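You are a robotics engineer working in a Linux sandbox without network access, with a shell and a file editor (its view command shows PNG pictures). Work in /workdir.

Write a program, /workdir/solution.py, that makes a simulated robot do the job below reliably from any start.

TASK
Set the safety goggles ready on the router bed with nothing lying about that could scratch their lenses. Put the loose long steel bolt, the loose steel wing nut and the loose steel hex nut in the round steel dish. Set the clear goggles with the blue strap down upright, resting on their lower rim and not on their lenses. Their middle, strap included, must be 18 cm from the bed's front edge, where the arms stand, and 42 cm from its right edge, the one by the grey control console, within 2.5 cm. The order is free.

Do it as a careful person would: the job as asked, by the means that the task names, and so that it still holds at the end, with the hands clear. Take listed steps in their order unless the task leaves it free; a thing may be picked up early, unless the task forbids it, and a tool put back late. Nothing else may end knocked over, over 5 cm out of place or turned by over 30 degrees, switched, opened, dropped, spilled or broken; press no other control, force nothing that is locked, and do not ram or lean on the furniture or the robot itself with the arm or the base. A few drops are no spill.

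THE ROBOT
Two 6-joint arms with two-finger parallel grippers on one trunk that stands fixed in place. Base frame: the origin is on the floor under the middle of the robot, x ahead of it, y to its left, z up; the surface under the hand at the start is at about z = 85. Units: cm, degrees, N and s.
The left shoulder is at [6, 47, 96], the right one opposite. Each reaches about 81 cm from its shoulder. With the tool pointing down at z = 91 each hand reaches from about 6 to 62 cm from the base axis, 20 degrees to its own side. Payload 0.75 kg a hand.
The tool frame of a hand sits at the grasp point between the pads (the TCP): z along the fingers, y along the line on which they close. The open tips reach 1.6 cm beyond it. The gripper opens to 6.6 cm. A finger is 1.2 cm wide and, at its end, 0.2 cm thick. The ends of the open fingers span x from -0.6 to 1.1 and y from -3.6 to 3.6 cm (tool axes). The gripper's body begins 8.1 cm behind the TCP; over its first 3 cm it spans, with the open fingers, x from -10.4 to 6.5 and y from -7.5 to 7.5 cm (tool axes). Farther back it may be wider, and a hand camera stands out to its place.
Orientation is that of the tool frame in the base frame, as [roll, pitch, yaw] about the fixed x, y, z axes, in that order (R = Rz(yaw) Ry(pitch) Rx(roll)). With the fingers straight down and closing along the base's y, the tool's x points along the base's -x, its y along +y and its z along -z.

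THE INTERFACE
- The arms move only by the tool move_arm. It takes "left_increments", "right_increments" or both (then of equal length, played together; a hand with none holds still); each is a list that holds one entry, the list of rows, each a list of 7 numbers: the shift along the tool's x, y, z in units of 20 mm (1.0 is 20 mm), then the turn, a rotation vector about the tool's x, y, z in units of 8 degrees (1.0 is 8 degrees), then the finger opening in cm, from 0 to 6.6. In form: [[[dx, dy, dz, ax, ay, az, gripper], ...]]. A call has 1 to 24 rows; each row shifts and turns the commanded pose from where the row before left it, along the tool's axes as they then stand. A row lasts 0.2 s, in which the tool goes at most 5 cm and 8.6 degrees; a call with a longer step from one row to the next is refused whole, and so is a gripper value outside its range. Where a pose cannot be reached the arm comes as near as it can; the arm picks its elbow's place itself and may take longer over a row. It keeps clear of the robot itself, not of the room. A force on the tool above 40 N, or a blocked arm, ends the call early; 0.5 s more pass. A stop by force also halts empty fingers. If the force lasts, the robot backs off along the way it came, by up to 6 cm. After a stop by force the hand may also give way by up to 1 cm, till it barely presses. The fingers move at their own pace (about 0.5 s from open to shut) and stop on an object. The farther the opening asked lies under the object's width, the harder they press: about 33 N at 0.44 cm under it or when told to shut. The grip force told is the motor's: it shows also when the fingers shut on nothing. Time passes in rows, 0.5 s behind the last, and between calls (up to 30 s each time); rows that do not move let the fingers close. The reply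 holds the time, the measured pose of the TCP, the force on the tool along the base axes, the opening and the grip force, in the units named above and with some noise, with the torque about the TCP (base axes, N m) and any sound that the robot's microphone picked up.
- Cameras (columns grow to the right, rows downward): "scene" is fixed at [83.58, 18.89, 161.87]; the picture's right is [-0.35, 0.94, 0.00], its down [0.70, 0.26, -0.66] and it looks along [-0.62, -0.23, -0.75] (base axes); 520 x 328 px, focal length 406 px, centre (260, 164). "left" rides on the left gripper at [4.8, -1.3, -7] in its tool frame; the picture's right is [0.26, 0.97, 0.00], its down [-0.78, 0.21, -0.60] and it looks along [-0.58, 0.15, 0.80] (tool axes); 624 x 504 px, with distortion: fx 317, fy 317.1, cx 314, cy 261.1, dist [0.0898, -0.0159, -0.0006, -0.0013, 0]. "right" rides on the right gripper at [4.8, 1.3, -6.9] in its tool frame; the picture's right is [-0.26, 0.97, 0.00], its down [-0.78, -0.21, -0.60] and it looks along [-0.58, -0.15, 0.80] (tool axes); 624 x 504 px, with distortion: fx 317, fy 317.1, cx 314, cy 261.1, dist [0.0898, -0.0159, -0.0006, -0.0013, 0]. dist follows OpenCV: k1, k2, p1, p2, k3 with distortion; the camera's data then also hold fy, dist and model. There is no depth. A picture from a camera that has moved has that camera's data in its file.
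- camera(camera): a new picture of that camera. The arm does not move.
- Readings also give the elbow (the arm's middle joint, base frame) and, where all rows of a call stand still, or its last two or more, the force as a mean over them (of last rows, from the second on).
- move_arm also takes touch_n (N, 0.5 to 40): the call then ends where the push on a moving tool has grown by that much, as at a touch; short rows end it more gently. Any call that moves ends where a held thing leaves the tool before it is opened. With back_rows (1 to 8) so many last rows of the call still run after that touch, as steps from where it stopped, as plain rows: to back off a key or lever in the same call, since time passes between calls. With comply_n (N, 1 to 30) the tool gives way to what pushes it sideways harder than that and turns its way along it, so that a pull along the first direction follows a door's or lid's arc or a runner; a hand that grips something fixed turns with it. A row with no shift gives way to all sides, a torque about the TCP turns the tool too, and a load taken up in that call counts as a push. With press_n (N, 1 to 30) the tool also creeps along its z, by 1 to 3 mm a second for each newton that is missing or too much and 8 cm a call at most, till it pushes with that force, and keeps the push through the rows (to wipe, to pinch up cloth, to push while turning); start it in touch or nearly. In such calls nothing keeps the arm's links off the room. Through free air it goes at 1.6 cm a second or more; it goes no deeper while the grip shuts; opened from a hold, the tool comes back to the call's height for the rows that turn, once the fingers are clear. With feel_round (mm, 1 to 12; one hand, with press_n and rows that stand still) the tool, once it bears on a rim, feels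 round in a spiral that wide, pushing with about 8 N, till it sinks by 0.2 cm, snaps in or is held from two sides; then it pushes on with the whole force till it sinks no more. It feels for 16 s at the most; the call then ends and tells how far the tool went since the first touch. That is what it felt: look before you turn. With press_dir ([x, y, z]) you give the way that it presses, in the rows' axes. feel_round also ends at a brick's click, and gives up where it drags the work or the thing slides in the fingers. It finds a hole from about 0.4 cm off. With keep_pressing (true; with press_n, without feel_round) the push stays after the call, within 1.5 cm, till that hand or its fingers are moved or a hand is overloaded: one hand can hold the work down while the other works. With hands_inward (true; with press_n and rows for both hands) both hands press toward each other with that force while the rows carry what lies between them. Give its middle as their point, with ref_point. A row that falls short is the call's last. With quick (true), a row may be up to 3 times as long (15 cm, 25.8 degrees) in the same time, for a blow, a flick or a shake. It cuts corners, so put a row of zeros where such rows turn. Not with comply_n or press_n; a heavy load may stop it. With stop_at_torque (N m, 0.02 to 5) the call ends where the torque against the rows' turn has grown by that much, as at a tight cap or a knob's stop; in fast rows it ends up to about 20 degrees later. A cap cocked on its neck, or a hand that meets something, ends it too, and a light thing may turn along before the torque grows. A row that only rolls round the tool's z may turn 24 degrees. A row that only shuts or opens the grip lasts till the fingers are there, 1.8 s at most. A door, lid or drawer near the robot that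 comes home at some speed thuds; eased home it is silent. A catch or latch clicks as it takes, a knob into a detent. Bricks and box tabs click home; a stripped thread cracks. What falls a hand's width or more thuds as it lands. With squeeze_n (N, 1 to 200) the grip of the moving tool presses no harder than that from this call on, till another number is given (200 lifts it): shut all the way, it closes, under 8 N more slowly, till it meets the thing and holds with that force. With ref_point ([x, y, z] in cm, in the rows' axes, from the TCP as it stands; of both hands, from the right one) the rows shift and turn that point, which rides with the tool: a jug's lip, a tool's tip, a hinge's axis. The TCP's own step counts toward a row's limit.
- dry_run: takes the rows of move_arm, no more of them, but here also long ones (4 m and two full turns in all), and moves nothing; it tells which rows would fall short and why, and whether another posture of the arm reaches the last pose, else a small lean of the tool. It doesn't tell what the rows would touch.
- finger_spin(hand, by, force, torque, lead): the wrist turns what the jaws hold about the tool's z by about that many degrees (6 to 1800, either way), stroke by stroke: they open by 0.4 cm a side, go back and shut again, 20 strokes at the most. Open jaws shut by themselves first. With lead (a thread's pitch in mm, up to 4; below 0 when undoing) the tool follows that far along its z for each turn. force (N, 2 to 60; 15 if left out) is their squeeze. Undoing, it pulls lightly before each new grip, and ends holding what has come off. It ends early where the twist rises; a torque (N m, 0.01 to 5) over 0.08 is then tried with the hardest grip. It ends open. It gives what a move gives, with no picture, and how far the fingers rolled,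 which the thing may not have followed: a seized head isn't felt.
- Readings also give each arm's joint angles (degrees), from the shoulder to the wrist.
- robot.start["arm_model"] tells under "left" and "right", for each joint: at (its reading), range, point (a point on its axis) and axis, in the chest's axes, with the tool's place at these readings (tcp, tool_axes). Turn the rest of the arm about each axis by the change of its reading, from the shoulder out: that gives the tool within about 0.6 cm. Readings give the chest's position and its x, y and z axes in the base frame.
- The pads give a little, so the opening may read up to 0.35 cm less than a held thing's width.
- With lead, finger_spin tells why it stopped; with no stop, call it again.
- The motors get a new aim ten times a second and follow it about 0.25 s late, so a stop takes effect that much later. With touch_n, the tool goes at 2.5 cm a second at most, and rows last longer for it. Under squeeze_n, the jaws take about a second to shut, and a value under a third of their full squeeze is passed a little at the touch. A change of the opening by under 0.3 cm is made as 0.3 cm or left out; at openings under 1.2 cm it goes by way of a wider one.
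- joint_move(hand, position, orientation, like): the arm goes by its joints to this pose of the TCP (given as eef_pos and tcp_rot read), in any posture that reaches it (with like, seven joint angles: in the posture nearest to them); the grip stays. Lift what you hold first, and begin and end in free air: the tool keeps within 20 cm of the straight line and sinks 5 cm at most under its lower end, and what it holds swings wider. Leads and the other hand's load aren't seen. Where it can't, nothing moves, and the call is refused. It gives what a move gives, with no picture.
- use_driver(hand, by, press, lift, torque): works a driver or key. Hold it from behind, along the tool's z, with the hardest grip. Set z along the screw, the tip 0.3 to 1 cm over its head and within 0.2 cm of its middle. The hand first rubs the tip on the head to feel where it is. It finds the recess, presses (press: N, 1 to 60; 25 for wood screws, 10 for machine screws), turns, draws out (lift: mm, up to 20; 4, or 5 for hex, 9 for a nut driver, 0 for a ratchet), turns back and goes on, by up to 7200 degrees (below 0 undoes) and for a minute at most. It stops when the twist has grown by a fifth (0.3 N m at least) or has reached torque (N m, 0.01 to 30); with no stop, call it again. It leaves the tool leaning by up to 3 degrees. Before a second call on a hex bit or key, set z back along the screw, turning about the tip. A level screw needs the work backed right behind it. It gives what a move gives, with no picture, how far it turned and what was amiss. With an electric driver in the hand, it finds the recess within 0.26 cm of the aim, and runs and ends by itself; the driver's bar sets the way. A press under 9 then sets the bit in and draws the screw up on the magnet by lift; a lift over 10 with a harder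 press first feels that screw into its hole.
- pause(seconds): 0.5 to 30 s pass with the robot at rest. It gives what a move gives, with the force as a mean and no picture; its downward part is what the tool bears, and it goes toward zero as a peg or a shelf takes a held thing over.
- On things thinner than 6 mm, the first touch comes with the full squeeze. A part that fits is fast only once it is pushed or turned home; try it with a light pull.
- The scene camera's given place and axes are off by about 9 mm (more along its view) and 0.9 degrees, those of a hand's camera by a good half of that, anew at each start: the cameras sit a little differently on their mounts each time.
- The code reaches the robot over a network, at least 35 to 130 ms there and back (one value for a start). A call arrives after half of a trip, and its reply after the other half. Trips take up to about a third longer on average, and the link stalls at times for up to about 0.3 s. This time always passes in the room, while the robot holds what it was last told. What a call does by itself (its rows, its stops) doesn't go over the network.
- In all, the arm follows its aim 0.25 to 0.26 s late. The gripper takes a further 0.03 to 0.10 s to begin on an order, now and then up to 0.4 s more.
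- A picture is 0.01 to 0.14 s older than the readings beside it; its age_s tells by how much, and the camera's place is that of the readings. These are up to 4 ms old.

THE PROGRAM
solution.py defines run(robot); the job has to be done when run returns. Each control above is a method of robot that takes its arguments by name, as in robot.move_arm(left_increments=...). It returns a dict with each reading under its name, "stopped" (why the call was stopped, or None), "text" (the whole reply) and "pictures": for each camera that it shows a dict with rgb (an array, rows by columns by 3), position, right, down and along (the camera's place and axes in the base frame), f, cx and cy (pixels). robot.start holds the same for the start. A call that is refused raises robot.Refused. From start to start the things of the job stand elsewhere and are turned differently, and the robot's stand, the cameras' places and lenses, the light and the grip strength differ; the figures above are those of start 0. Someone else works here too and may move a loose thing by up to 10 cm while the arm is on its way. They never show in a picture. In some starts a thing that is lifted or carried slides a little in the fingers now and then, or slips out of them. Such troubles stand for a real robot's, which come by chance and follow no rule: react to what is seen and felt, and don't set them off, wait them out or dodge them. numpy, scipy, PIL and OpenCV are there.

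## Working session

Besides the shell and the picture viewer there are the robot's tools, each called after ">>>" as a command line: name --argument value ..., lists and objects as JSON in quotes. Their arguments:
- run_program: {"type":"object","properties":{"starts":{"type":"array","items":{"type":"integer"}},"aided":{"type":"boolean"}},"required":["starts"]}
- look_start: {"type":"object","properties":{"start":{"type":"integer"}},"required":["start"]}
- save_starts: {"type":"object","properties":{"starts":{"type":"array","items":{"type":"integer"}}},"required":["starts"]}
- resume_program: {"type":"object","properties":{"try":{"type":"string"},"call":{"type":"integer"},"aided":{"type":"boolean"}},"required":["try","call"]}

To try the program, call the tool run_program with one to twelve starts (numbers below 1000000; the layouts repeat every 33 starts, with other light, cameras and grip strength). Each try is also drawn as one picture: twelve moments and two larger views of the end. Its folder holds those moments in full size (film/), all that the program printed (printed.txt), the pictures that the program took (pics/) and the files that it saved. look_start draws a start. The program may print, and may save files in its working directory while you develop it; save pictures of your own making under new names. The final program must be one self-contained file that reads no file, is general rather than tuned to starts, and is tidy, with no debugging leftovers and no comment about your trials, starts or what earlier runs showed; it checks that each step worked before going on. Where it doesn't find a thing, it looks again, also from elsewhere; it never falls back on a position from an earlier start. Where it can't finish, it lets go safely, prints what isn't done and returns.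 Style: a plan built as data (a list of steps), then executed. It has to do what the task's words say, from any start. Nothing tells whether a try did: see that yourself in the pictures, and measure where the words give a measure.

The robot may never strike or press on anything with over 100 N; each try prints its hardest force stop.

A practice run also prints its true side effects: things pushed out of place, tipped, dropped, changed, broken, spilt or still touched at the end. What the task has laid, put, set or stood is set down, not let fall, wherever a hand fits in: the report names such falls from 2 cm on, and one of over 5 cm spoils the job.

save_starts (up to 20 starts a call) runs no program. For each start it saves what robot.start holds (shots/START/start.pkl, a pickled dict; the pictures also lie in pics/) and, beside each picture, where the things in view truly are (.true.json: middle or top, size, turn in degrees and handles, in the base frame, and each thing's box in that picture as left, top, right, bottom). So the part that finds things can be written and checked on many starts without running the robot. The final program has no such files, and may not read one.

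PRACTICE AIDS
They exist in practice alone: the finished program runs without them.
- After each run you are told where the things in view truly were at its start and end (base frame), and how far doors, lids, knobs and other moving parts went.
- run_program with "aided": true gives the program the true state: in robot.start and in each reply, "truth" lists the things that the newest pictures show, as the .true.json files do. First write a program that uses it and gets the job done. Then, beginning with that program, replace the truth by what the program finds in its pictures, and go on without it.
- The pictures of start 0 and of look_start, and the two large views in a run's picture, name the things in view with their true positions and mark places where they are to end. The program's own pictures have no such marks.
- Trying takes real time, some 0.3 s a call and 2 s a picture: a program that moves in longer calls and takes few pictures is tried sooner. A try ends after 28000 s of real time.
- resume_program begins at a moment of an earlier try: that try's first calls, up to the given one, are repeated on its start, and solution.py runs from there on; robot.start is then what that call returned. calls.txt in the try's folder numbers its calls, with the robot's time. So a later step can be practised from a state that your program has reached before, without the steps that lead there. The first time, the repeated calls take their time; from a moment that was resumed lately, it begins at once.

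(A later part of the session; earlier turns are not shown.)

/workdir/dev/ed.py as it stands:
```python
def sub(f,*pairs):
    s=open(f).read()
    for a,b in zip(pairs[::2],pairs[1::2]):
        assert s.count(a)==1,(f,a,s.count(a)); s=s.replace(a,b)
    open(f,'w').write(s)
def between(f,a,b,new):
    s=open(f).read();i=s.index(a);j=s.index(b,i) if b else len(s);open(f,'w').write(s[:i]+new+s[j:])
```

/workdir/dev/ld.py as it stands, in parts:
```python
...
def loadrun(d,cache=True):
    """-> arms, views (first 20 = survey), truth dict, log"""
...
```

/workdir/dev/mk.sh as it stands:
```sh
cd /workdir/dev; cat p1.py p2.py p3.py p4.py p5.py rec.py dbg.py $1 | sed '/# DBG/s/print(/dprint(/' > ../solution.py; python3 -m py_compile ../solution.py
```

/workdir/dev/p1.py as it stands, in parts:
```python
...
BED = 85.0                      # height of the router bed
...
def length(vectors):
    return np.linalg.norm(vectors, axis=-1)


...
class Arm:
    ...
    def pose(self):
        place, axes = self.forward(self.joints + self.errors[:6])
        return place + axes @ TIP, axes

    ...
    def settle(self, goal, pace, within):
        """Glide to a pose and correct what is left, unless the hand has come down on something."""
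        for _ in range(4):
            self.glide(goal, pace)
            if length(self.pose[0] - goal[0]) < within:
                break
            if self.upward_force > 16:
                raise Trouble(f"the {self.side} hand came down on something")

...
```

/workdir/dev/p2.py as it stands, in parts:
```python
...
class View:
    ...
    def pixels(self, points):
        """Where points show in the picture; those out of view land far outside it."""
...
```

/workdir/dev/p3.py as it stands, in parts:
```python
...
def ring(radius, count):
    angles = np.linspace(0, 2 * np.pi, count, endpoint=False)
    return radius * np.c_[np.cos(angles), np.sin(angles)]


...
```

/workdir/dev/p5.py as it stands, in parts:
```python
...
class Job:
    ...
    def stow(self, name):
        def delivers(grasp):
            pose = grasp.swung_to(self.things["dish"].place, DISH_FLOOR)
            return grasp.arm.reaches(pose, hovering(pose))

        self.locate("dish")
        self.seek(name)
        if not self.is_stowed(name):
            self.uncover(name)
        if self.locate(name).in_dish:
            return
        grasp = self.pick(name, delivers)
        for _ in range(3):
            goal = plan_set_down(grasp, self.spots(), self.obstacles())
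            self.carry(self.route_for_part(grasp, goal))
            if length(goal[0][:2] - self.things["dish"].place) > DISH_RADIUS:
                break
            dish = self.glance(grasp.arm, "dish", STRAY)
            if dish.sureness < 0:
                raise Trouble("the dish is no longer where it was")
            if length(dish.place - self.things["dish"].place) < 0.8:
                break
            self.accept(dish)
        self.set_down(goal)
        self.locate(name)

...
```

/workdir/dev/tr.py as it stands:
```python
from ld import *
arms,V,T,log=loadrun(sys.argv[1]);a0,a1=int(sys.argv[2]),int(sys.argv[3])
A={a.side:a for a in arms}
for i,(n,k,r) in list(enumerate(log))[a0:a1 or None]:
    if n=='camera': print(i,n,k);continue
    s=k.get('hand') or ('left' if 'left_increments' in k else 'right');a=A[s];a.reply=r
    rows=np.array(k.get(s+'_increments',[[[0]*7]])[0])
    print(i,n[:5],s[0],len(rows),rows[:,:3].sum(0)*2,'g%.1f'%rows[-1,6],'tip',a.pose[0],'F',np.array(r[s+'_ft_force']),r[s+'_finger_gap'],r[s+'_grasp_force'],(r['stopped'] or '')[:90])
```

>>> run_program --starts '[0,1,2,4,6,7,8,9]' --aided true

```text
start 0: the program ran to its end; ended at 332 s after 249 calls; force stops 0; side effects: none; picture: runs/010_start0/film.png
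truly, at the start (base frame, cm): bolt middle [26.8, 27.0, 85.9], turned -24.0 degrees; steel parts dish middle [32.2, 8.8, 87.1], turned 82.0 degrees; wing nut middle [55.4, 0.7, 86.0], turned -67.0 degrees; nut middle [40.2, 23.1, 85.4], turned 39.0 degrees; safety goggles middle [37.0, -13.0, 88.7], turned 0.0 degrees; router bed front strip top [34.8, 1.0, 85.0], turned -90.0 degrees; locating pin middle [51.0, -12.5, 87.6], turned -90.0 degrees; tool setter pad middle [52.0, -19.0, 86.8], slid to -0.0 (shut 0.0, open 0.3); locating pin middle [54.0, -12.5, 87.6], turned -90.0 degrees; tool setter middle [52.0, -19.0, 85.8], turned -90.0 degrees; wing nut middle [55.9, 17.1, 87.6], turned -90.0 degrees; pin block middle [55.5, -12.5, 86.0], turned -90.0 degrees; locating pin middle [57.0, -12.5, 87.6], turned -90.0 degrees; engraving router bit middle [53.8, -25.5, 87.3], turned -90.0 degrees; hold-down clamp middle [56.1, 17.1, 86.0], turned 91.0 degrees; clamp bolt middle [55.9, 17.1, 86.3], turned -90.0 degrees
truly, at the end (base frame, cm): bolt middle [30.8, 8.5, 87.3], turned -40.0 degrees; steel parts dish middle [32.2, 8.8, 87.1], turned 82.0 degrees; wing nut middle [35.6, 8.1, 87.4], turned -50.0 degrees; nut middle [33.8, 11.2, 86.8], turned 7.0 degrees; safety goggles middle [39.5, -30.1, 88.7], turned 4.0 degrees; router bed front strip top [34.8, 1.0, 85.0], turned -90.0 degrees; down jog key middle [51.6, -50.8, 90.3], slid to -0.0 (shut 0.0, open 0.3); program dial middle [53.5, -56.5, 90.9], turned to 180.0 degrees (shut 0.0, open 180.0); power switch middle [53.5, -65.5, 90.9], turned to 0.0 degrees (shut 0.0, open 90.0); forward jog key middle [52.0, -45.3, 90.3], slid to -0.0 (shut 0.0, open 0.3); right jog key middle [54.5, -48.0, 90.3],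 slid to -0.0 (shut 0.0, open 0.3); up jog key middle [57.2, -50.8, 90.3], slid to -0.0 (shut 0.0, open 0.3); left jog key middle [54.5, -42.6, 90.3], slid to -0.0 (shut 0.0, open 0.3); back jog key middle [57.0, -45.3, 90.3], slid to -0.0 (shut 0.0, open 0.3); pause key middle [60.8, -57.2, 90.3], slid to -0.0 (shut 0.0, open 0.3); home key middle [59.9, -45.3, 90.3], slid to -0.0 (shut 0.0, open 0.3)
truly, parts that move: tool setter pad slides from 0 (shut) to 3 (open) mm: -0 at the start, -0 to -0 on the way, -0 at the end; emergency stop button slides from 0 (shut) to 8 (open) mm: 0 at the start, 0 to 0 on the way, 0 at the end; down jog key slides from 0 (shut) to 3 (open) mm: -0 at the start, -0 to -0 on the way, -0 at the end; pause key slides from 0 (shut) to 3 (open) mm: -0 at the start, -0 to -0 on the way, -0 at the end; up jog key slides from 0 (shut) to 3 (open) mm: -0 at the start, -0 to -0 on the way, -0 at the end; right jog key slides from 0 (shut) to 3 (open) mm: -0 at the start, -0 to -0 on the way, -0 at the end; start key slides from 0 (shut) to 3 (open) mm: -0 at the start, -0 to -0 on the way, -0 at the end; forward jog key slides from 0 (shut) to 3 (open) mm: -0 at the start, -0 to -0 on the way, -0 at the end
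calibrated on 995 matches, to 0.32 px
put the bolt in the dish: the fingers do not hold the bolt
all done

start 1: the program ran to its end; ended at 299 s after 219 calls; force stops 0; side effects: none; picture: runs/010_start1/film.png
truly, at the start (base frame, cm): bolt middle [41.8, 32.4, 85.9], turned -86.0 degrees; steel parts dish middle [40.6, 10.8, 87.1], turned -105.0 degrees; wing nut middle [52.6, 14.7, 86.0], turned -43.0 degrees; nut middle [43.3, 23.9, 85.4], turned 41.0 degrees; safety goggles middle [37.0, -8.0, 88.7], turned 0.0 degrees; router bed front strip top [34.8, 6.0, 85.0], turned -90.0 degrees; locating pin middle [51.0, -7.5, 87.6], turned -90.0 degrees; tool setter pad middle [52.0, -14.0, 86.8], slid to -0.0 (shut 0.0, open 0.3); locating pin middle [54.0, -7.5, 87.6], turned -90.0 degrees; wing nut middle [55.9, 22.1, 87.6], turned -90.0 degrees; tool setter middle [52.0, -14.0, 85.8], turned -90.0 degrees; hold-down clamp middle [56.1, 22.1, 86.0], turned 91.0 degrees; clamp bolt middle [55.9, 22.1, 86.3], turned -90.0 degrees; pin block middle [55.5, -7.5, 86.0], turned -90.0 degrees; locating pin middle [57.0, -7.5, 87.6], turned -90.0 degrees; engraving router bit middle [53.8, -20.5, 87.3], turned -90.0 degrees
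truly, at the end (base frame, cm): bolt middle [42.4, 10.5, 87.3], turned -95.0 degrees; steel parts dish middle [40.6, 10.8, 87.1], turned -105.0 degrees; wing nut middle [38.2, 9.2, 87.4], turned -58.0 degrees; nut middle [39.1, 13.3, 86.8], turned -34.0 degrees; safety goggles middle [39.9, -25.2, 88.7], turned 1.0 degrees; router bed front strip top [34.8, 6.0, 85.0], turned -90.0 degrees; power switch middle [53.5, -60.5, 90.9], turned to 0.0 degrees (shut 0.0, open 90.0); program dial middle [53.5, -51.5, 90.9], turned to 180.0 degrees (shut 0.0, open 180.0); down jog key middle [51.6, -45.8, 90.3], slid to -0.0 (shut 0.0, open 0.3); right jog key middle [54.5, -43.0, 90.3], slid to -0.0 (shut 0.0, open 0.3); up jog key middle [57.2, -45.8, 90.3], slid to -0.0 (shut 0.0, open 0.3); pause key middle [60.8, -52.2, 90.3], slid to -0.0 (shut 0.0, open 0.3); emergency stop button middle [62.2, -60.5, 92.0], slid to 0.0 (shut 0.0, open 0.8); back jog key middle [57.0, -40.3, 90.3], slid to -0.0 (shut 0.0, open 0.3); home key middle [59.9, -40.3, 90.3], slid to -0.0 (shut 0.0, open 0.3); start key middle [64.0, -52.2, 90.3], slid to -0.0 (shut 0.0, open 0.3)
truly, parts that move: tool setter pad slides from 0 (shut) to 3 (open) mm: -0 at the start, -0 to -0 on the way, -0 at the end; emergency stop button slides from 0 (shut) to 8 (open) mm: 0 at the start, 0 to 0 on the way, 0 at the end; program dial turns from 0 (shut) to 180 (open) degrees: 180 at the start, 180 to 180 on the way, 180 at the end; down jog key slides from 0 (shut) to 3 (open) mm: -0 at the start, -0 to -0 on the way, -0 at the end; power switch turns from 0 (shut) to 90 (open) degrees: 0 at the start, 0 to 0 on the way, 0 at the end; up jog key slides from 0 (shut) to 3 (open) mm: -0 at the start, -0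 to -0 on the way, -0 at the end; forward jog key slides from 0 (shut) to 3 (open) mm: -0 at the start, -0 to -0 on the way, -0 at the end; left jog key slides from 0 (shut) to 3 (open) mm: -0 at the start, -0 to -0 on the way, -0 at the end
calibrated on 1311 matches, to 0.25 px
all done

start 2: the program ran to its end; ended at 296 s after 212 calls; force stops 0; side effects: none; picture: runs/010_start2/film.png
truly, at the start (base frame, cm): bolt middle [45.7, 36.7, 85.9], turned 13.0 degrees; steel parts dish middle [38.3, 11.9, 87.1], turned 77.0 degrees; wing nut middle [54.8, 2.1, 86.0], turned 174.0 degrees; nut middle [52.1, 20.0, 85.4], turned -82.0 degrees; safety goggles middle [42.0, -8.0, 88.7], turned 0.0 degrees; router bed front strip top [39.8, 6.0, 85.0], turned -90.0 degrees; locating pin middle [56.0, -7.5, 87.6], turned -90.0 degrees; tool setter pad middle [57.0, -14.0, 86.8], slid to -0.0 (shut 0.0, open 0.3); wing nut middle [60.9, 22.1, 87.6], turned -90.0 degrees; locating pin middle [59.0, -7.5, 87.6], turned -90.0 degrees; tool setter middle [57.0, -14.0, 85.8], turned -90.0 degrees; hold-down clamp middle [61.1, 22.1, 86.0], turned 91.0 degrees; clamp bolt middle [60.9, 22.1, 86.3], turned -90.0 degrees; pin block middle [60.5, -7.5, 86.0], turned -90.0 degrees; locating pin middle [62.0, -7.5, 87.6], turned -90.0 degrees; engraving router bit middle [58.8, -20.5, 87.3], turned -90.0 degrees
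truly, at the end (base frame, cm): bolt middle [38.6, 13.5, 87.3], turned -18.0 degrees; steel parts dish middle [38.3, 11.9, 87.1], turned 78.0 degrees; wing nut middle [37.9, 9.0, 87.4], turned 150.0 degrees; nut middle [35.2, 11.9, 86.8], turned -163.0 degrees; safety goggles middle [45.1, -25.2, 88.7], turned -2.0 degrees; router bed front strip top [39.8, 6.0, 85.0], turned -90.0 degrees; power switch middle [58.5, -60.5, 90.9], turned to 0.0 degrees (shut 0.0, open 90.0); program dial middle [58.5, -51.5, 90.9], turned to 180.0 degrees (shut 0.0, open 180.0); down jog key middle [56.6, -45.8, 90.3], slid to -0.0 (shut 0.0, open 0.3); forward jog key middle [57.0, -40.3, 90.3], slid to -0.0 (shut 0.0, open 0.3); right jog key middle [59.5, -43.0, 90.3], slid to -0.0 (shut 0.0, open 0.3); up jog key middle [62.2, -45.8, 90.3], slid to -0.0 (shut 0.0, open 0.3); left jog key middle [59.5, -37.6, 90.3], slid to -0.0 (shut 0.0, open 0.3); back jog key middle [62.0, -40.3, 90.3], slid to -0.0 (shut 0.0, open 0.3); pause key middle [65.8, -52.2, 90.3], slid to -0.0 (shut 0.0, open 0.3); emergency stop button middle [67.2, -60.5, 92.0], slid to 0.0 (shut 0.0, open 0.8)
truly, parts that move: tool setter pad slides from 0 (shut) to 3 (open) mm: -0 at the start, -0 to -0 on the way, -0 at the end; power switch turns from 0 (shut) to 90 (open) degrees: 0 at the start, 0 to 0 on the way, 0 at the end; program dial turns from 0 (shut) to 180 (open) degrees: 180 at the start, 180 to 180 on the way, 180 at the end; emergency stop button slides from 0 (shut) to 8 (open) mm: 0 at the start, 0 to 0 on the way, 0 at the end; down jog key slides from 0 (shut) to 3 (open) mm: -0 at the start, -0 to -0 on the way, -0 at the end; pause key slides from 0 (shut) to 3 (open) mm: -0 at the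 start, -0 to -0 on the way, -0 at the end; up jog key slides from 0 (shut) to 3 (open) mm: -0 at the start, -0 to -0 on the way, -0 at the end; forward jog key slides from 0 (shut) to 3 (open) mm: -0 at the start, -0 to -0 on the way, -0 at the end
calibrated on 1117 matches, to 0.38 px
all done

start 4: the program ran to its end; ended at 307 s after 216 calls; force stops 0; side effects: none; picture: runs/010_start4/film.png
truly, at the start (base frame, cm): bolt middle [35.3, 23.6, 85.9], turned -11.0 degrees; steel parts dish middle [36.8, 9.0, 87.1], turned -58.0 degrees; wing nut middle [53.7, 4.2, 86.0], turned 95.0 degrees; nut middle [45.6, 34.0, 85.4], turned 143.0 degrees; safety goggles middle [37.0, -13.0, 88.7], turned 0.0 degrees; router bed front strip top [34.8, 1.0, 85.0], turned -90.0 degrees; wing nut middle [55.9, 17.1, 87.6], turned -90.0 degrees; locating pin middle [51.0, -12.5, 87.6], turned -90.0 degrees; hold-down clamp middle [56.1, 17.1, 86.0], turned 91.0 degrees; clamp bolt middle [55.9, 17.1, 86.3], turned -90.0 degrees; locating pin middle [54.0, -12.5, 87.6], turned -90.0 degrees; tool setter pad middle [52.0, -19.0, 86.8], slid to -0.0 (shut 0.0, open 0.3); tool setter middle [52.0, -19.0, 85.8], turned -90.0 degrees; pin block middle [55.5, -12.5, 86.0], turned -90.0 degrees; locating pin middle [57.0, -12.5, 87.6], turned -90.0 degrees; engraving router bit middle [53.8, -25.5, 87.3], turned -90.0 degrees
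truly, at the end (base frame, cm): bolt middle [35.8, 7.4, 87.3], turned -41.0 degrees; steel parts dish middle [36.8, 9.0, 87.1], turned -58.0 degrees; wing nut middle [39.8, 8.8, 87.4], turned 114.0 degrees; nut middle [36.9, 12.0, 86.8], turned 131.0 degrees; safety goggles middle [39.9, -30.0, 88.7], turned 2.0 degrees; router bed front strip top [34.8, 1.0, 85.0], turned -90.0 degrees; down jog key middle [51.6, -50.8, 90.3], slid to -0.0 (shut 0.0, open 0.3); program dial middle [53.5, -56.5, 90.9], turned to 180.0 degrees (shut 0.0, open 180.0); power switch middle [53.5, -65.5, 90.9], turned to 0.0 degrees (shut 0.0, open 90.0); forward jog key middle [52.0, -45.3, 90.3], slid to -0.0 (shut 0.0, open 0.3); right jog key middle [54.5, -48.0, 90.3], slid to -0.0 (shut 0.0, open 0.3); up jog key middle [57.2, -50.8, 90.3], slid to -0.0 (shut 0.0, open 0.3); left jog key middle [54.5, -42.6, 90.3], slid to -0.0 (shut 0.0, open 0.3); back jog key middle [57.0, -45.3, 90.3], slid to -0.0 (shut 0.0, open 0.3); pause key middle [60.8, -57.2, 90.3], slid to -0.0 (shut 0.0, open 0.3); home key middle [59.9, -45.3, 90.3], slid to -0.0 (shut 0.0, open 0.3)
truly, parts that move: tool setter pad slides from 0 (shut) to 3 (open) mm: -0 at the start, -0 to -0 on the way, -0 at the end; power switch turns from 0 (shut) to 90 (open) degrees: 0 at the start, 0 to 0 on the way, 0 at the end; emergency stop button slides from 0 (shut) to 8 (open) mm: 0 at the start, 0 to 0 on the way, 0 at the end; pause key slides from 0 (shut) to 3 (open) mm: -0 at the start, -0 to -0 on the way, -0 at the end; up jog key slides from 0 (shut) to 3 (open) mm: -0 at the start, -0 to -0 on the way, -0 at the end; right jog key slides from 0 (shut) to 3 (open) mm: -0 at the start, -0 to -0 on the way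, -0 at the end; start key slides from 0 (shut) to 3 (open) mm: -0 at the start, -0 to -0 on the way, -0 at the end; forward jog key slides from 0 (shut) to 3 (open) mm: -0 at the start, -0 to -0 on the way, -0 at the end
calibrated on 1032 matches, to 0.32 px
all done

start 6: the program ran to its end; ended at 329 s after 240 calls; force stops 0; side effects: none; picture: runs/010_start6/film.png
truly, at the start (base frame, cm): bolt middle [27.9, 17.7, 85.9], turned -91.0 degrees; steel parts dish middle [33.9, 4.3, 87.1], turned 1.0 degrees; wing nut middle [46.7, 8.6, 86.0], turned 140.0 degrees; nut middle [47.1, 26.7, 85.4], turned 102.0 degrees; safety goggles middle [37.0, -13.0, 88.7], turned 0.0 degrees; router bed front strip top [34.8, 1.0, 85.0], turned -90.0 degrees; locating pin middle [51.0, -12.5, 87.6], turned -90.0 degrees; tool setter pad middle [52.0, -19.0, 86.8], slid to -0.0 (shut 0.0, open 0.3); locating pin middle [54.0, -12.5, 87.6], turned -90.0 degrees; tool setter middle [52.0, -19.0, 85.8], turned -90.0 degrees; pin block middle [55.5, -12.5, 86.0], turned -90.0 degrees; locating pin middle [57.0, -12.5, 87.6], turned -90.0 degrees; engraving router bit middle [53.8, -25.5, 87.3], turned -90.0 degrees; wing nut middle [55.9, 17.1, 87.6], turned -90.0 degrees; bit rack middle [55.2, -25.5, 86.0], turned -90.0 degrees; hold-down clamp middle [56.1, 17.1, 86.0], turned 91.0 degrees
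truly, at the end (base frame, cm): bolt middle [35.2, 5.2, 87.3], turned -84.0 degrees; steel parts dish middle [34.0, 4.3, 87.1], turned 1.0 degrees; wing nut middle [31.5, 1.9, 87.4], turned 122.0 degrees; nut middle [31.3, 5.8, 86.8], turned 39.0 degrees; safety goggles middle [40.0, -30.1, 88.7], turned -2.0 degrees; router bed front strip top [34.8, 1.0, 85.0], turned -90.0 degrees; down jog key middle [51.6, -50.8, 90.3], slid to -0.0 (shut 0.0, open 0.3); program dial middle [53.5, -56.5, 90.9], turned to 180.0 degrees (shut 0.0, open 180.0); forward jog key middle [52.0, -45.3, 90.3], slid to -0.0 (shut 0.0, open 0.3); power switch middle [53.5, -65.5, 90.9], turned to 0.0 degrees (shut 0.0, open 90.0); right jog key middle [54.5, -48.0, 90.3], slid to -0.0 (shut 0.0, open 0.3); up jog key middle [57.2, -50.8, 90.3], slid to -0.0 (shut 0.0, open 0.3); left jog key middle [54.5, -42.6, 90.3], slid to -0.0 (shut 0.0, open 0.3); back jog key middle [57.0, -45.3, 90.3], slid to -0.0 (shut 0.0, open 0.3); pause key middle [60.8, -57.2, 90.3], slid to -0.0 (shut 0.0, open 0.3); home key middle [59.9, -45.3, 90.3], slid to -0.0 (shut 0.0, open 0.3)
truly, parts that move: tool setter pad slides from 0 (shut) to 3 (open) mm: -0 at the start, -0 to -0 on the way, -0 at the end; power switch turns from 0 (shut) to 90 (open) degrees: 0 at the start, 0 to 0 on the way, 0 at the end; program dial turns from 0 (shut) to 180 (open) degrees: 180 at the start, 180 to 180 on the way, 180 at the end; emergency stop button slides from 0 (shut) to 8 (open) mm: 0 at the start, 0 to 0 on the way, 0 at the end; down jog key slides from 0 (shut) to 3 (open) mm: -0 at the start, -0 to -0 on the way, -0 at the end; pause key slides from 0 (shut) to 3 (open) mm: -0 at the start, -0 to -0 on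 the way, -0 at the end; forward jog key slides from 0 (shut) to 3 (open) mm: -0 at the start, -0 to -0 on the way, -0 at the end; right jog key slides from 0 (shut) to 3 (open) mm: -0 at the start, -0 to -0 on the way, -0 at the end
calibrated on 1073 matches, to 0.31 px
put the bolt in the dish: the last look did not show the bolt in the expected place
all done

start 7: the program ran to its end; ended at 312 s after 219 calls; force stops 0; side effects: none; picture: runs/010_start7/film.png
truly, at the start (base frame, cm): bolt middle [43.5, 29.4, 85.9], turned 150.0 degrees; steel parts dish middle [29.9, 8.4, 87.1], turned -60.0 degrees; wing nut middle [48.9, 9.3, 86.0], turned -20.0 degrees; nut middle [35.5, 29.2, 85.4], turned 69.0 degrees; safety goggles middle [33.7, -11.3, 88.7], turned 180.0 degrees; router bed front strip top [34.8, 1.0, 85.0], turned -90.0 degrees; locating pin middle [51.0, -12.5, 87.6], turned -90.0 degrees; wing nut middle [55.9, 17.1, 87.6], turned -90.0 degrees; locating pin middle [54.0, -12.5, 87.6], turned -90.0 degrees; hold-down clamp middle [56.1, 17.1, 86.0], turned 91.0 degrees; tool setter pad middle [52.0, -19.0, 86.8], slid to -0.0 (shut 0.0, open 0.3); clamp bolt middle [55.9, 17.1, 86.3], turned -90.0 degrees; tool setter middle [52.0, -19.0, 85.8], turned -90.0 degrees; pin block middle [55.5, -12.5, 86.0], turned -90.0 degrees; locating pin middle [57.0, -12.5, 87.6], turned -90.0 degrees; engraving router bit middle [53.8, -25.5, 87.3], turned -90.0 degrees
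truly, at the end (base frame, cm): bolt middle [29.6, 7.1, 87.3], turned 116.0 degrees; steel parts dish middle [29.9, 8.4, 87.1], turned -59.0 degrees; wing nut middle [31.5, 11.0, 87.4], turned -34.0 degrees; nut middle [32.4, 6.8, 86.8], turned -26.0 degrees; safety goggles middle [39.9, -30.0, 88.7], turned -179.0 degrees; router bed front strip top [34.8, 1.0, 85.0], turned -90.0 degrees; down jog key middle [51.6, -50.8, 90.3], slid to -0.0 (shut 0.0, open 0.3); program dial middle [53.5, -56.5, 90.9], turned to 180.0 degrees (shut 0.0, open 180.0); forward jog key middle [52.0, -45.3, 90.3], slid to -0.0 (shut 0.0, open 0.3); power switch middle [53.5, -65.5, 90.9], turned to 0.0 degrees (shut 0.0, open 90.0); right jog key middle [54.5, -48.0, 90.3], slid to -0.0 (shut 0.0, open 0.3); up jog key middle [57.2, -50.8, 90.3], slid to -0.0 (shut 0.0, open 0.3); back jog key middle [57.0, -45.3, 90.3], slid to -0.0 (shut 0.0, open 0.3); pause key middle [60.8, -57.2, 90.3], slid to -0.0 (shut 0.0, open 0.3); home key middle [59.9, -45.3, 90.3], slid to -0.0 (shut 0.0, open 0.3); emergency stop button middle [62.2, -65.5, 92.0], slid to 0.0 (shut 0.0, open 0.8)
truly, parts that move: tool setter pad slides from 0 (shut) to 3 (open) mm: -0 at the start, -0 to -0 on the way, -0 at the end; emergency stop button slides from 0 (shut) to 8 (open) mm: 0 at the start, 0 to 0 on the way, 0 at the end; down jog key slides from 0 (shut) to 3 (open) mm: -0 at the start, -0 to -0 on the way, -0 at the end; pause key slides from 0 (shut) to 3 (open) mm: -0 at the start, -0 to -0 on the way, -0 at the end; up jog key slides from 0 (shut) to 3 (open) mm: -0 at the start, -0 to -0 on the way, -0 at the end; right jog key slides from 0 (shut) to 3 (open) mm: -0 at the start, -0 to -0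 on the way, -0 at the end; forward jog key slides from 0 (shut) to 3 (open) mm: -0 at the start, -0 to -0 on the way, -0 at the end; power switch turns from 0 (shut) to 90 (open) degrees: 0 at the start, 0 to 0 on the way, 0 at the end
calibrated on 1246 matches, to 0.26 px
all done

start 8: the program ran to its end; ended at 306 s after 234 calls; force stops 0; side effects: none; picture: runs/010_start8/film.png
truly, at the start (base frame, cm): bolt middle [25.8, 22.2, 85.9], turned -46.0 degrees; steel parts dish middle [41.1, 15.1, 87.1], turned -10.0 degrees; wing nut middle [52.2, 20.5, 86.0], turned -96.0 degrees; nut middle [43.5, 30.4, 85.4], turned 52.0 degrees; safety goggles middle [34.2, -4.2, 88.7], turned 0.0 degrees; router bed front strip top [34.8, 11.0, 85.0], turned -90.0 degrees; wing nut middle [55.9, 27.1, 87.6], turned -90.0 degrees; hold-down clamp middle [56.1, 27.1, 86.0], turned 91.0 degrees; locating pin middle [51.0, -2.5, 87.6], turned -90.0 degrees; tool setter pad middle [52.0, -9.0, 86.8], slid to -0.0 (shut 0.0, open 0.3); locating pin middle [54.0, -2.5, 87.6], turned -90.0 degrees; tool setter middle [52.0, -9.0, 85.8], turned -90.0 degrees; pin block middle [55.5, -2.5, 86.0], turned -90.0 degrees; locating pin middle [57.0, -2.5, 87.6], turned -90.0 degrees; engraving router bit middle [53.8, -15.5, 87.3], turned -90.0 degrees; bit rack middle [55.2, -15.5, 86.0], turned -90.0 degrees
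truly, at the end (base frame, cm): bolt middle [42.6, 16.1, 87.3], turned -49.0 degrees; steel parts dish middle [41.0, 15.1, 87.1], turned -10.0 degrees; wing nut middle [38.0, 15.0, 87.4], turned -95.0 degrees; nut middle [41.5, 11.3, 86.8], turned 16.0 degrees; safety goggles middle [39.7, -20.3, 88.7], turned 3.0 degrees; router bed front strip top [34.8, 11.0, 85.0], turned -90.0 degrees; power switch middle [53.5, -55.5, 90.9], turned to 0.0 degrees (shut 0.0, open 90.0); program dial middle [53.5, -46.5, 90.9], turned to 180.0 degrees (shut 0.0, open 180.0); emergency stop button middle [62.2, -55.5, 92.0], slid to 0.0 (shut 0.0, open 0.8); forward jog key middle [52.0, -35.3, 90.3], slid to -0.0 (shut 0.0, open 0.3); pause key middle [60.8, -47.2, 90.3], slid to -0.0 (shut 0.0, open 0.3); left jog key middle [54.5, -32.6, 90.3], slid to -0.0 (shut 0.0, open 0.3); start key middle [64.0, -47.2, 90.3], slid to -0.0 (shut 0.0, open 0.3); wing nut middle [55.9, 27.1, 87.6], turned -90.0 degrees; hold-down clamp middle [56.1, 27.1, 86.0], turned 91.0 degrees
truly, parts that move: tool setter pad slides from 0 (shut) to 3 (open) mm: -0 at the start, -0 to -0 on the way, -0 at the end; power switch turns from 0 (shut) to 90 (open) degrees: 0 at the start, 0 to 0 on the way, 0 at the end; emergency stop button slides from 0 (shut) to 8 (open) mm: 0 at the start, 0 to 0 on the way, 0 at the end; program dial turns from 0 (shut) to 180 (open) degrees: 180 at the start, 180 to 180 on the way, 180 at the end; down jog key slides from 0 (shut) to 3 (open) mm: -0 at the start, -0 to -0 on the way, -0 at the end; forward jog key slides from 0 (shut) to 3 (open) mm: -0 at the start, -0 to -0 on the way, -0 at the end; left jog key slides from 0 (shut) to 3 (open) mm: -0 at the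 start, -0 to -0 on the way, -0 at the end; pause key slides from 0 (shut) to 3 (open) mm: -0 at the start, -0 to -0 on the way, -0 at the end
calibrated on 1502 matches, to 0.45 px
all done

start 9: the program ran to its end; ended at 346 s after 247 calls; force stops 0; side effects: none; picture: runs/010_start9/film.png
truly, at the start (base frame, cm): bolt middle [42.2, 31.1, 85.9], turned -170.0 degrees; steel parts dish middle [36.2, 17.0, 87.1], turned -80.0 degrees; wing nut middle [52.9, 0.2, 86.0], turned -147.0 degrees; nut middle [35.6, 31.3, 85.4], turned 118.0 degrees; safety goggles middle [37.0, -8.0, 88.7], turned 0.0 degrees; router bed front strip top [34.8, 6.0, 85.0], turned -90.0 degrees; locating pin middle [51.0, -7.5, 87.6], turned -90.0 degrees; wing nut middle [55.9, 22.1, 87.6], turned -90.0 degrees; tool setter pad middle [52.0, -14.0, 86.8], slid to -0.0 (shut 0.0, open 0.3); locating pin middle [54.0, -7.5, 87.6], turned -90.0 degrees; tool setter middle [52.0, -14.0, 85.8], turned -90.0 degrees; hold-down clamp middle [56.1, 22.1, 86.0], turned 91.0 degrees; clamp bolt middle [55.9, 22.1, 86.3], turned -90.0 degrees; pin block middle [55.5, -7.5, 86.0], turned -90.0 degrees; locating pin middle [57.0, -7.5, 87.6], turned -90.0 degrees; engraving router bit middle [53.8, -20.5, 87.3], turned -90.0 degrees
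truly, at the end (base frame, cm): bolt middle [37.1, 18.5, 87.3], turned 170.0 degrees; steel parts dish middle [36.2, 17.1, 87.1], turned -81.0 degrees; wing nut middle [37.9, 14.6, 87.4], turned -176.0 degrees; nut middle [33.6, 15.6, 86.8], turned 99.0 degrees; safety goggles middle [39.9, -25.0, 88.7], turned 0.0 degrees; router bed front strip top [34.8, 6.0, 85.0], turned -90.0 degrees; power switch middle [53.5, -60.5, 90.9], turned to 0.0 degrees (shut 0.0, open 90.0); program dial middle [53.5, -51.5, 90.9], turned to 180.0 degrees (shut 0.0, open 180.0); down jog key middle [51.6, -45.8, 90.3], slid to -0.0 (shut 0.0, open 0.3); forward jog key middle [52.0, -40.3, 90.3], slid to -0.0 (shut 0.0, open 0.3); right jog key middle [54.5, -43.0, 90.3], slid to -0.0 (shut 0.0, open 0.3); up jog key middle [57.2, -45.8, 90.3], slid to -0.0 (shut 0.0, open 0.3); pause key middle [60.8, -52.2, 90.3], slid to -0.0 (shut 0.0, open 0.3); emergency stop button middle [62.2, -60.5, 92.0], slid to 0.0 (shut 0.0, open 0.8); left jog key middle [54.5, -37.6, 90.3], slid to -0.0 (shut 0.0, open 0.3); back jog key middle [57.0, -40.3, 90.3], slid to -0.0 (shut 0.0, open 0.3)
truly, parts that move: tool setter pad slides from 0 (shut) to 3 (open) mm: -0 at the start, -0 to -0 on the way, -0 at the end; power switch turns from 0 (shut) to 90 (open) degrees: 0 at the start, 0 to 0 on the way, 0 at the end; emergency stop button slides from 0 (shut) to 8 (open) mm: 0 at the start, 0 to 0 on the way, 0 at the end; program dial turns from 0 (shut) to 180 (open) degrees: 180 at the start, 180 to 180 on the way, 180 at the end; down jog key slides from 0 (shut) to 3 (open) mm: -0 at the start, -0 to -0 on the way, -0 at the end; pause key slides from 0 (shut) to 3 (open) mm: -0 at the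 start, -0 to -0 on the way, -0 at the end; start key slides from 0 (shut) to 3 (open) mm: -0 at the start, -0 to -0 on the way, -0 at the end; up jog key slides from 0 (shut) to 3 (open) mm: -0 at the start, -0 to -0 on the way, -0 at the end
calibrated on 1131 matches, to 0.31 px
put the wing nut in the dish: the last look did not show the wing nut in the expected place
all done
```

```bash
cd /workdir; for s in 0 6 9; do echo == $s; grep -v "in dish?" runs/010_start$s/dbg.txt | cut -c1-150 | head -22; done
```

```text
== 0
42 !! calibrated on 995 matches, to 0.32 px
42 seen [('bolt', [26.4, 27.1], 0.9), ('hex nut', [39.8, 23.1], 0.86), ('wing nut', [54.8, 0.8], 0.77), ('dish', [31.8, 8.9], 0.96), ('goggles', [36.5
42 grasp wing nut left across 90 lean 28 off 20 uneven 2 room 4.2
45 glance wing nut [-0.16  0.14] 0 0.68
52 [-0.18, -0.21, -0.24, -0.29] [-0.09  0.08] 7.6
54 gap 1.13
58 glance dish [-0.21  0.16] 5 0.9
65 [0.56, 0.48, 0.21, 0.12, 0.12, 0.11] [ 0.07 -0.15] 9.2
75 seen [('wing nut', [35.2, 8.1], 0.99)]
75 grasp bolt left across 90 lean 0 off 0 uneven 0 room 5.4
78 glance bolt [0.03 0.01] -1 0.87
88 [0.55, 0.4, 0.24, 0.09, -0.05, -0.18, -0.18, -0.18] [ 0.05 -0.03] 27.2
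90 gap 0.0
90 !! put the bolt in the dish: the fingers do not hold the bolt
99 seen [('dish', [31.8, 8.8], 0.96)]
105 seen [('bolt', [32.9, 24.3], 0.89)]
105 grasp bolt left across 90 lean 0 off 0 uneven 0 room 4.0
108 glance bolt [-0.1 -0. ] -1 0.87
118 [0.48, 0.31, 0.2, 0.01, -0.15, -0.18, -0.19] [0.02 0.03] 12.6
120 gap 0.83
124 glance dish [-0.15  0.04] -8 0.88
130 [0.39, 0.26, 0.05, 0.04, 0.04] [0.04 0.1 ] 10.4
== 6
42 !! calibrated on 1073 matches, to 0.31 px
42 seen [('bolt', [28.2, 17.8], 0.87), ('hex nut', [47.5, 26.6], 0.88), ('wing nut', [47.0, 8.5], 0.74), ('dish', [34.0, 4.2], 0.95), ('goggles', [36.
42 grasp wing nut left across 90 lean 4 off -0 uneven -0 room 1.6
45 glance wing nut [ 0.   -0.03] 0 0.82
51 [0.28, 0.19, 0.18, 0.18] [-0.05 -0.01] 13.7
53 gap 1.15
57 glance dish [ 0.21 -0.85] -3 0.76
60 glance dish [ 0.04 -0.64] -5 0.68
71 [0.53, 0.35, 0.21, 0.09, -0.03, -0.04, -0.04] [ 0.   -0.06] 15.1
82 seen [('wing nut', [31.7, 1.9], 0.99)]
82 grasp bolt left across 90 lean 0 off 0 uneven 0 room 5.3
86 glance bolt [ 1.73 -0.57] -59 0.2
86 !! put the bolt in the dish: the last look did not show the bolt in the expected place
94 seen [('dish', [34.1, 4.2], 0.95)]
101 seen [('bolt', [35.6, 18.6], 0.87)]
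101 grasp bolt left across 90 lean 0 off -0 uneven 0 room 4.1
104 glance bolt [-0.03 -0.04] 0 0.86
111 [0.54, 0.3, 0.15, 0.15, 0.14] [ 0.04 -0.03] 15.2
113 gap 0.83
117 glance dish [-0.02  0.17] 0 0.92
124 [0.45, 0.3, 0.13, 0.04, 0.04, 0.03] [ 0.   -0.02] 10.3
135 seen [('bolt', [35.3, 5.1], 1.0)]
== 9
42 !! calibrated on 1131 matches, to 0.31 px
42 seen [('bolt', [42.4, 30.9], 0.91), ('hex nut', [35.8, 31.2], 0.89), ('wing nut', [53.0, 0.2], 0.74), ('dish', [36.4, 16.9], 0.97), ('goggles', [37
42 grasp wing nut left across 0 lean 28 off 1 uneven 6 room 2.4
45 glance wing nut [1.8 0.4] -32 0.27
45 !! put the wing nut in the dish: the last look did not show the wing nut in the expected place
52 seen [('dish', [36.4, 16.9], 0.97)]
59 seen [('wing nut', [51.5, 5.4], 0.8)]
59 grasp wing nut left across 90 lean 14 off -11 uneven -8 room 3.2
63 glance wing nut [-0.21 -0.17] 0 0.81
75 [0.26, 0.23, 0.1, -0.13, -0.2, -0.21, -0.22] [-0.03  0.08] 13.3
77 gap 1.17
81 glance dish [ 0.29 -0.05] 0 0.93
90 [0.71, 0.35, 0.3, 0.13, 0.03, 0.01, -0.0] [0.17 0.14] 11.6
100 seen [('wing nut', [38.1, 14.3], 0.98)]
100 grasp bolt left across 90 lean 0 off 0 uneven 0 room 3.1
103 glance bolt [ 0.07 -0.04] 1 0.89
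113 [0.54, 0.47, 0.31, 0.12, -0.06, -0.06, -0.07] [ 0.11 -0.06] 16.2
115 gap 0.83
119 glance dish [-0.03 -0.01] 2 0.94
130 [0.53, 0.35, 0.22, 0.06, -0.04, -0.05, -0.04] [0.18 0.1 ] 12.5
140 seen [('bolt', [37.3, 18.2], 1.0)]
140 grasp hex nut left across 30 lean 0 off -0 uneven 0 room 3.4
```

```bash
cd /workdir/dev; cat mont.py; cat > e20.py <<'EOF'
from ld import *
arms,V,T,log=loadrun('010_start6')
ims=[]
for v in V[21:23]:
    im=v.rgb[...,::-1].copy()
    for c,col in (((34.0,4.2),(0,255,0)),((34.25,2.7),(0,0,255))):
        p=v.pixels(np.c_[ring(7.5,80)+c,np.full(80,BED+4.2)])
        for q in p: cv2.circle(im,tuple(int(x) for x in q),1,col,-1)
    ims.append(im); L=v.layers; ims.append(cv2.cvtColor(np.uint8(np.clip(L[...,0]*L[...,3]*200+40*L[...,3],0,255)),cv2.COLOR_GRAY2BGR))
cv2.imwrite('o.png',np.vstack([np.hstack(ims[:2]),np.hstack(ims[2:])]))
EOF
python3 e20.py; python3 tr.py 010_start0 44 56;  python3 tr.py 010_start0 76 92
```

```text
import cv2,numpy as np,sys
def mont(files,cols,scale,out,labels=None):
    ims=[]
    for i,f in enumerate(files):
        im=cv2.imread(f) if isinstance(f,str) else f
        im=cv2.resize(im,None,fx=scale,fy=scale,interpolation=cv2.INTER_AREA if scale<1 else cv2.INTER_CUBIC)
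        if labels: cv2.putText(im,str(labels[i]),(3,14),0,0.5,(0,255,255),1)
        ims.append(im)
    h=max(i.shape[0] for i in ims); w=max(i.shape[1] for i in ims)
    ims=[cv2.copyMakeBorder(i,0,h-i.shape[0],0,w-i.shape[1],0) for i in ims]
    while len(ims)%cols: ims.append(ims[0]*0)
    cv2.imwrite(out,np.vstack([np.hstack(ims[i:i+cols]) for i in range(0,len(ims),cols)]))
if __name__=='__main__':
    mont(sys.argv[4:],int(sys.argv[2]),float(sys.argv[3]),sys.argv[1],[f.split('/')[-3]+' '+f.split('/')[-1] for f in sys.argv[4:]])
calibrated on 1073 matches, to 0.31 px
calibrated on 995 matches, to 0.32 px
44 camera {'camera': 'left'}
45 move_ l 3 [0. 0. 0.] g3.1 tip [52.83  2.79 90.67] F [-19.2  16.5  -2.4] 3.1 0.1 
46 move_ l 6 [-0.22 -0.31  4.85] g3.1 tip [54.82  0.86 86.58] F [-21.9  21.4  -1.7] 3.1 0.0 
47 move_ l 1 [-1.79  0.12 -2.75] g3.1 tip [54.73  0.82 86.8 ] F [ 1.1 -1.  -7.8] 3.1 0.2 
48 move_ l 4 [2.8  0.21 3.88] g3.1 tip [54.63  0.89 85.14] F [ 7.5 -7.7  5.2] 3.1 0.0 
49 move_ l 1 [ 0.07 -0.    0.13] g3.1 tip [54.64  0.88 85.1 ] F [ 1.9 -1.3  4.5] 3.1 0.1 
50 move_ l 1 [ 0.07 -0.    0.13] g3.1 tip [54.72  0.91 85.07] F [ 5.6 -6.5  4.6] 3.1 0.0 
51 move_ l 1 [ 0.07 -0.    0.13] g3.1 tip [54.74  0.91 85.02] F [ 10.1 -10.6   7.6] 3.1 0.0 
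52 move_ l 1 [-0.21  0.   -0.38] g3.1 tip [54.74  0.92 85.02] F [-8.4  7.   3.3] 3.1 0.0 
53 move_ l 3 [0. 0. 0.] g0.0 tip [54.71  0.89 85.03] F [ 1.9 -3.2  3.5] 1.13 32.7 
54 move_ l 2 [-1.27  0.02 -3.76] g0.0 tip [54.12  1.55 86.58] F [ 22.4 -23.1  -2.2] 1.13 32.8 
55 move_ l 13 [ 7.85 -4.59 -7.92] g0.0 tip [43.64  6.44 90.34] F [ 10.6 -12.4  -2.5] 1.13 32.6 
76 move_ l 7 [-0.11  0.08  8.03] g6.6 tip [25.98 27.36 90.6 ] F [-0.1 -2.4  6.4] 6.6 0.0 
77 camera {'camera': 'left'}
78 move_ l 3 [0. 0. 0.] g3.2 tip [25.98 27.36 90.54] F [-1.5  0.3  4.7] 3.2 0.0 
79 move_ l 6 [ 0.09 -0.15  4.08] g3.2 tip [25.92 27.2  86.54] F [ 3.2 -0.9  8. ] 3.2 0.1 
80 move_ l 4 [-0.04  0.22  0.99] g3.2 tip [25.91 27.17 85.55] F [ 1.4 -2.5  7.4] 3.2 0.0 
81 move_ l 1 [0.   0.   0.15] g3.2 tip [25.95 27.18 85.4 ] F [ 0.8 -2.7  6.5] 3.2 0.0 
82 move_ l 1 [0.   0.   0.15] g3.2 tip [25.96 27.23 85.24] F [ 0.6 -2.4  6.8] 3.2 0.0 
83 move_ l 1 [0.   0.   0.15] g3.2 tip [25.99 27.22 85.09] F [ 0.1 -3.1  6.6] 3.2 0.1 
84 move_ l 1 [0.   0.   0.15] g3.2 tip [25.97 27.27 84.95] F [ 0.8 -3.   6.8] 3.2 0.0 
85 move_ l 1 [0.   0.   0.15] g3.2 tip [26.   27.25 84.82] F [ 5.3 -3.8 17.5] 3.16 0.1 
86 move_ l 1 [0.   0.   0.15] g3.2 tip [26.01 27.25 84.82] F [ 2.4 -1.9 21.4] 3.15 0.1 
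87 move_ l 1 [0.   0.   0.15] g3.2 tip [26.01 27.25 84.82] F [ 1.1 -0.4 27.2] 3.15 0.0 
88 move_ l 1 [-0.01 -0.01 -0.4 ] g3.2 tip [26.   27.26 84.82] F [ 1.5 -4.1 13.4] 3.15 0.1 
89 move_ l 3 [0. 0. 0.] g0.0 tip [25.98 27.29 84.83] F [ 1.  -1.8  9.7] 0.0 22.4 
90 move_ l 3 [0. 0. 0.] g0.8 tip [26.   27.3  84.86] F [ 3.4 -2.6  2.1] 0.8 0.0 
91 move_ l 16 [ -0.65  -0.49 -14.89] g0.8 tip [25.94 27.29 98.45] F [ 2.6  0.5 -8.8] 0.8 0.0 
```

View /workdir/dev/o.png

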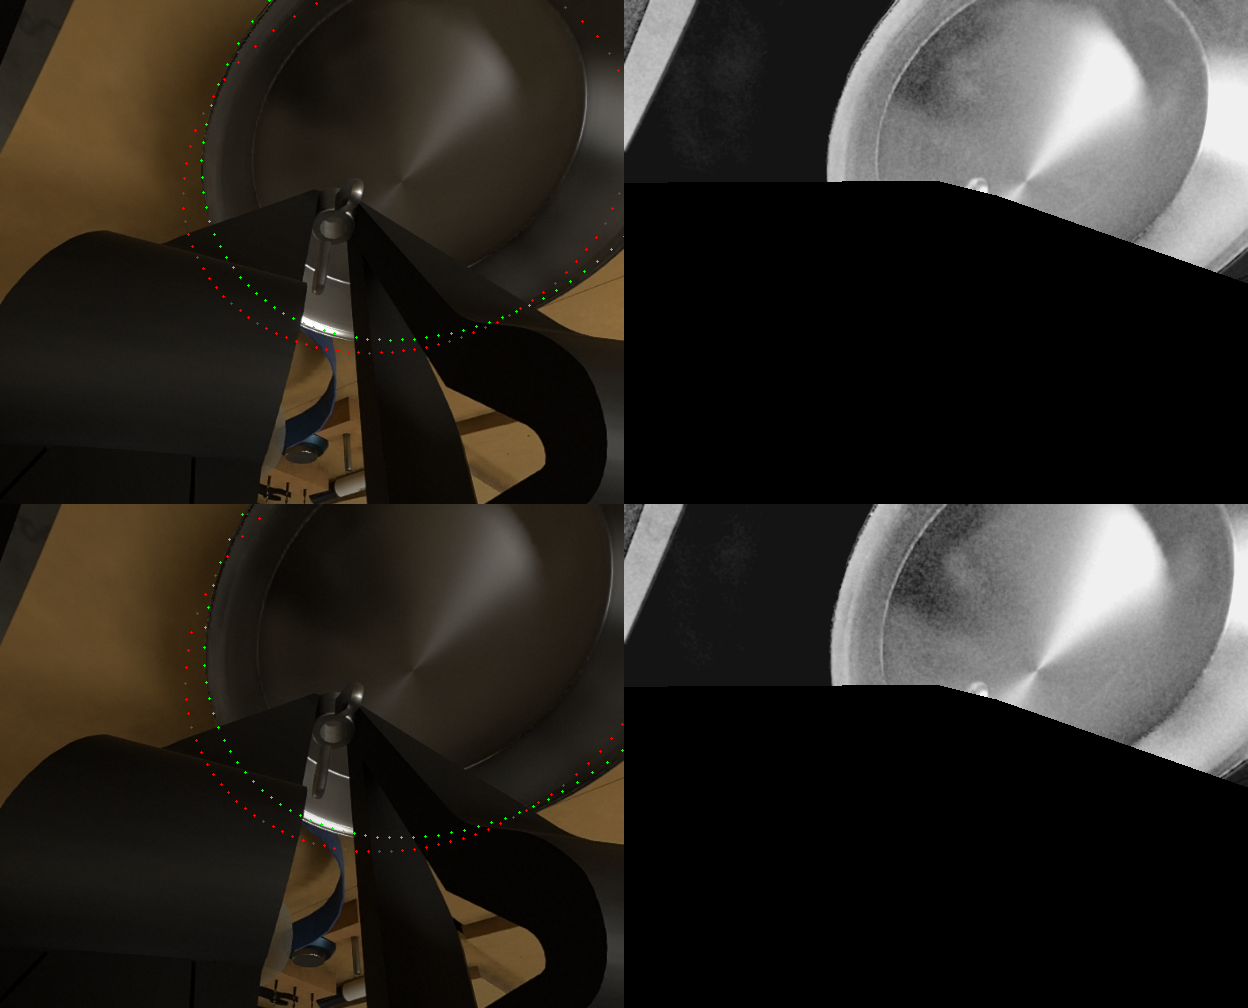

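```bash
cd /workdir/dev; python3 - <<'EOF'
from ed import *
sub('p5.py','self.things["dish"].place) < 0.8:','self.things["dish"].place) < 1.5:')
sub('p1.py','if length(self.pose[0] - goal[0]) < within:','if length((self.pose[0] - goal[0]) * [1, 1, 0.4]) < within:')
EOF
sh mk.sh
```

```text
(no output)
```

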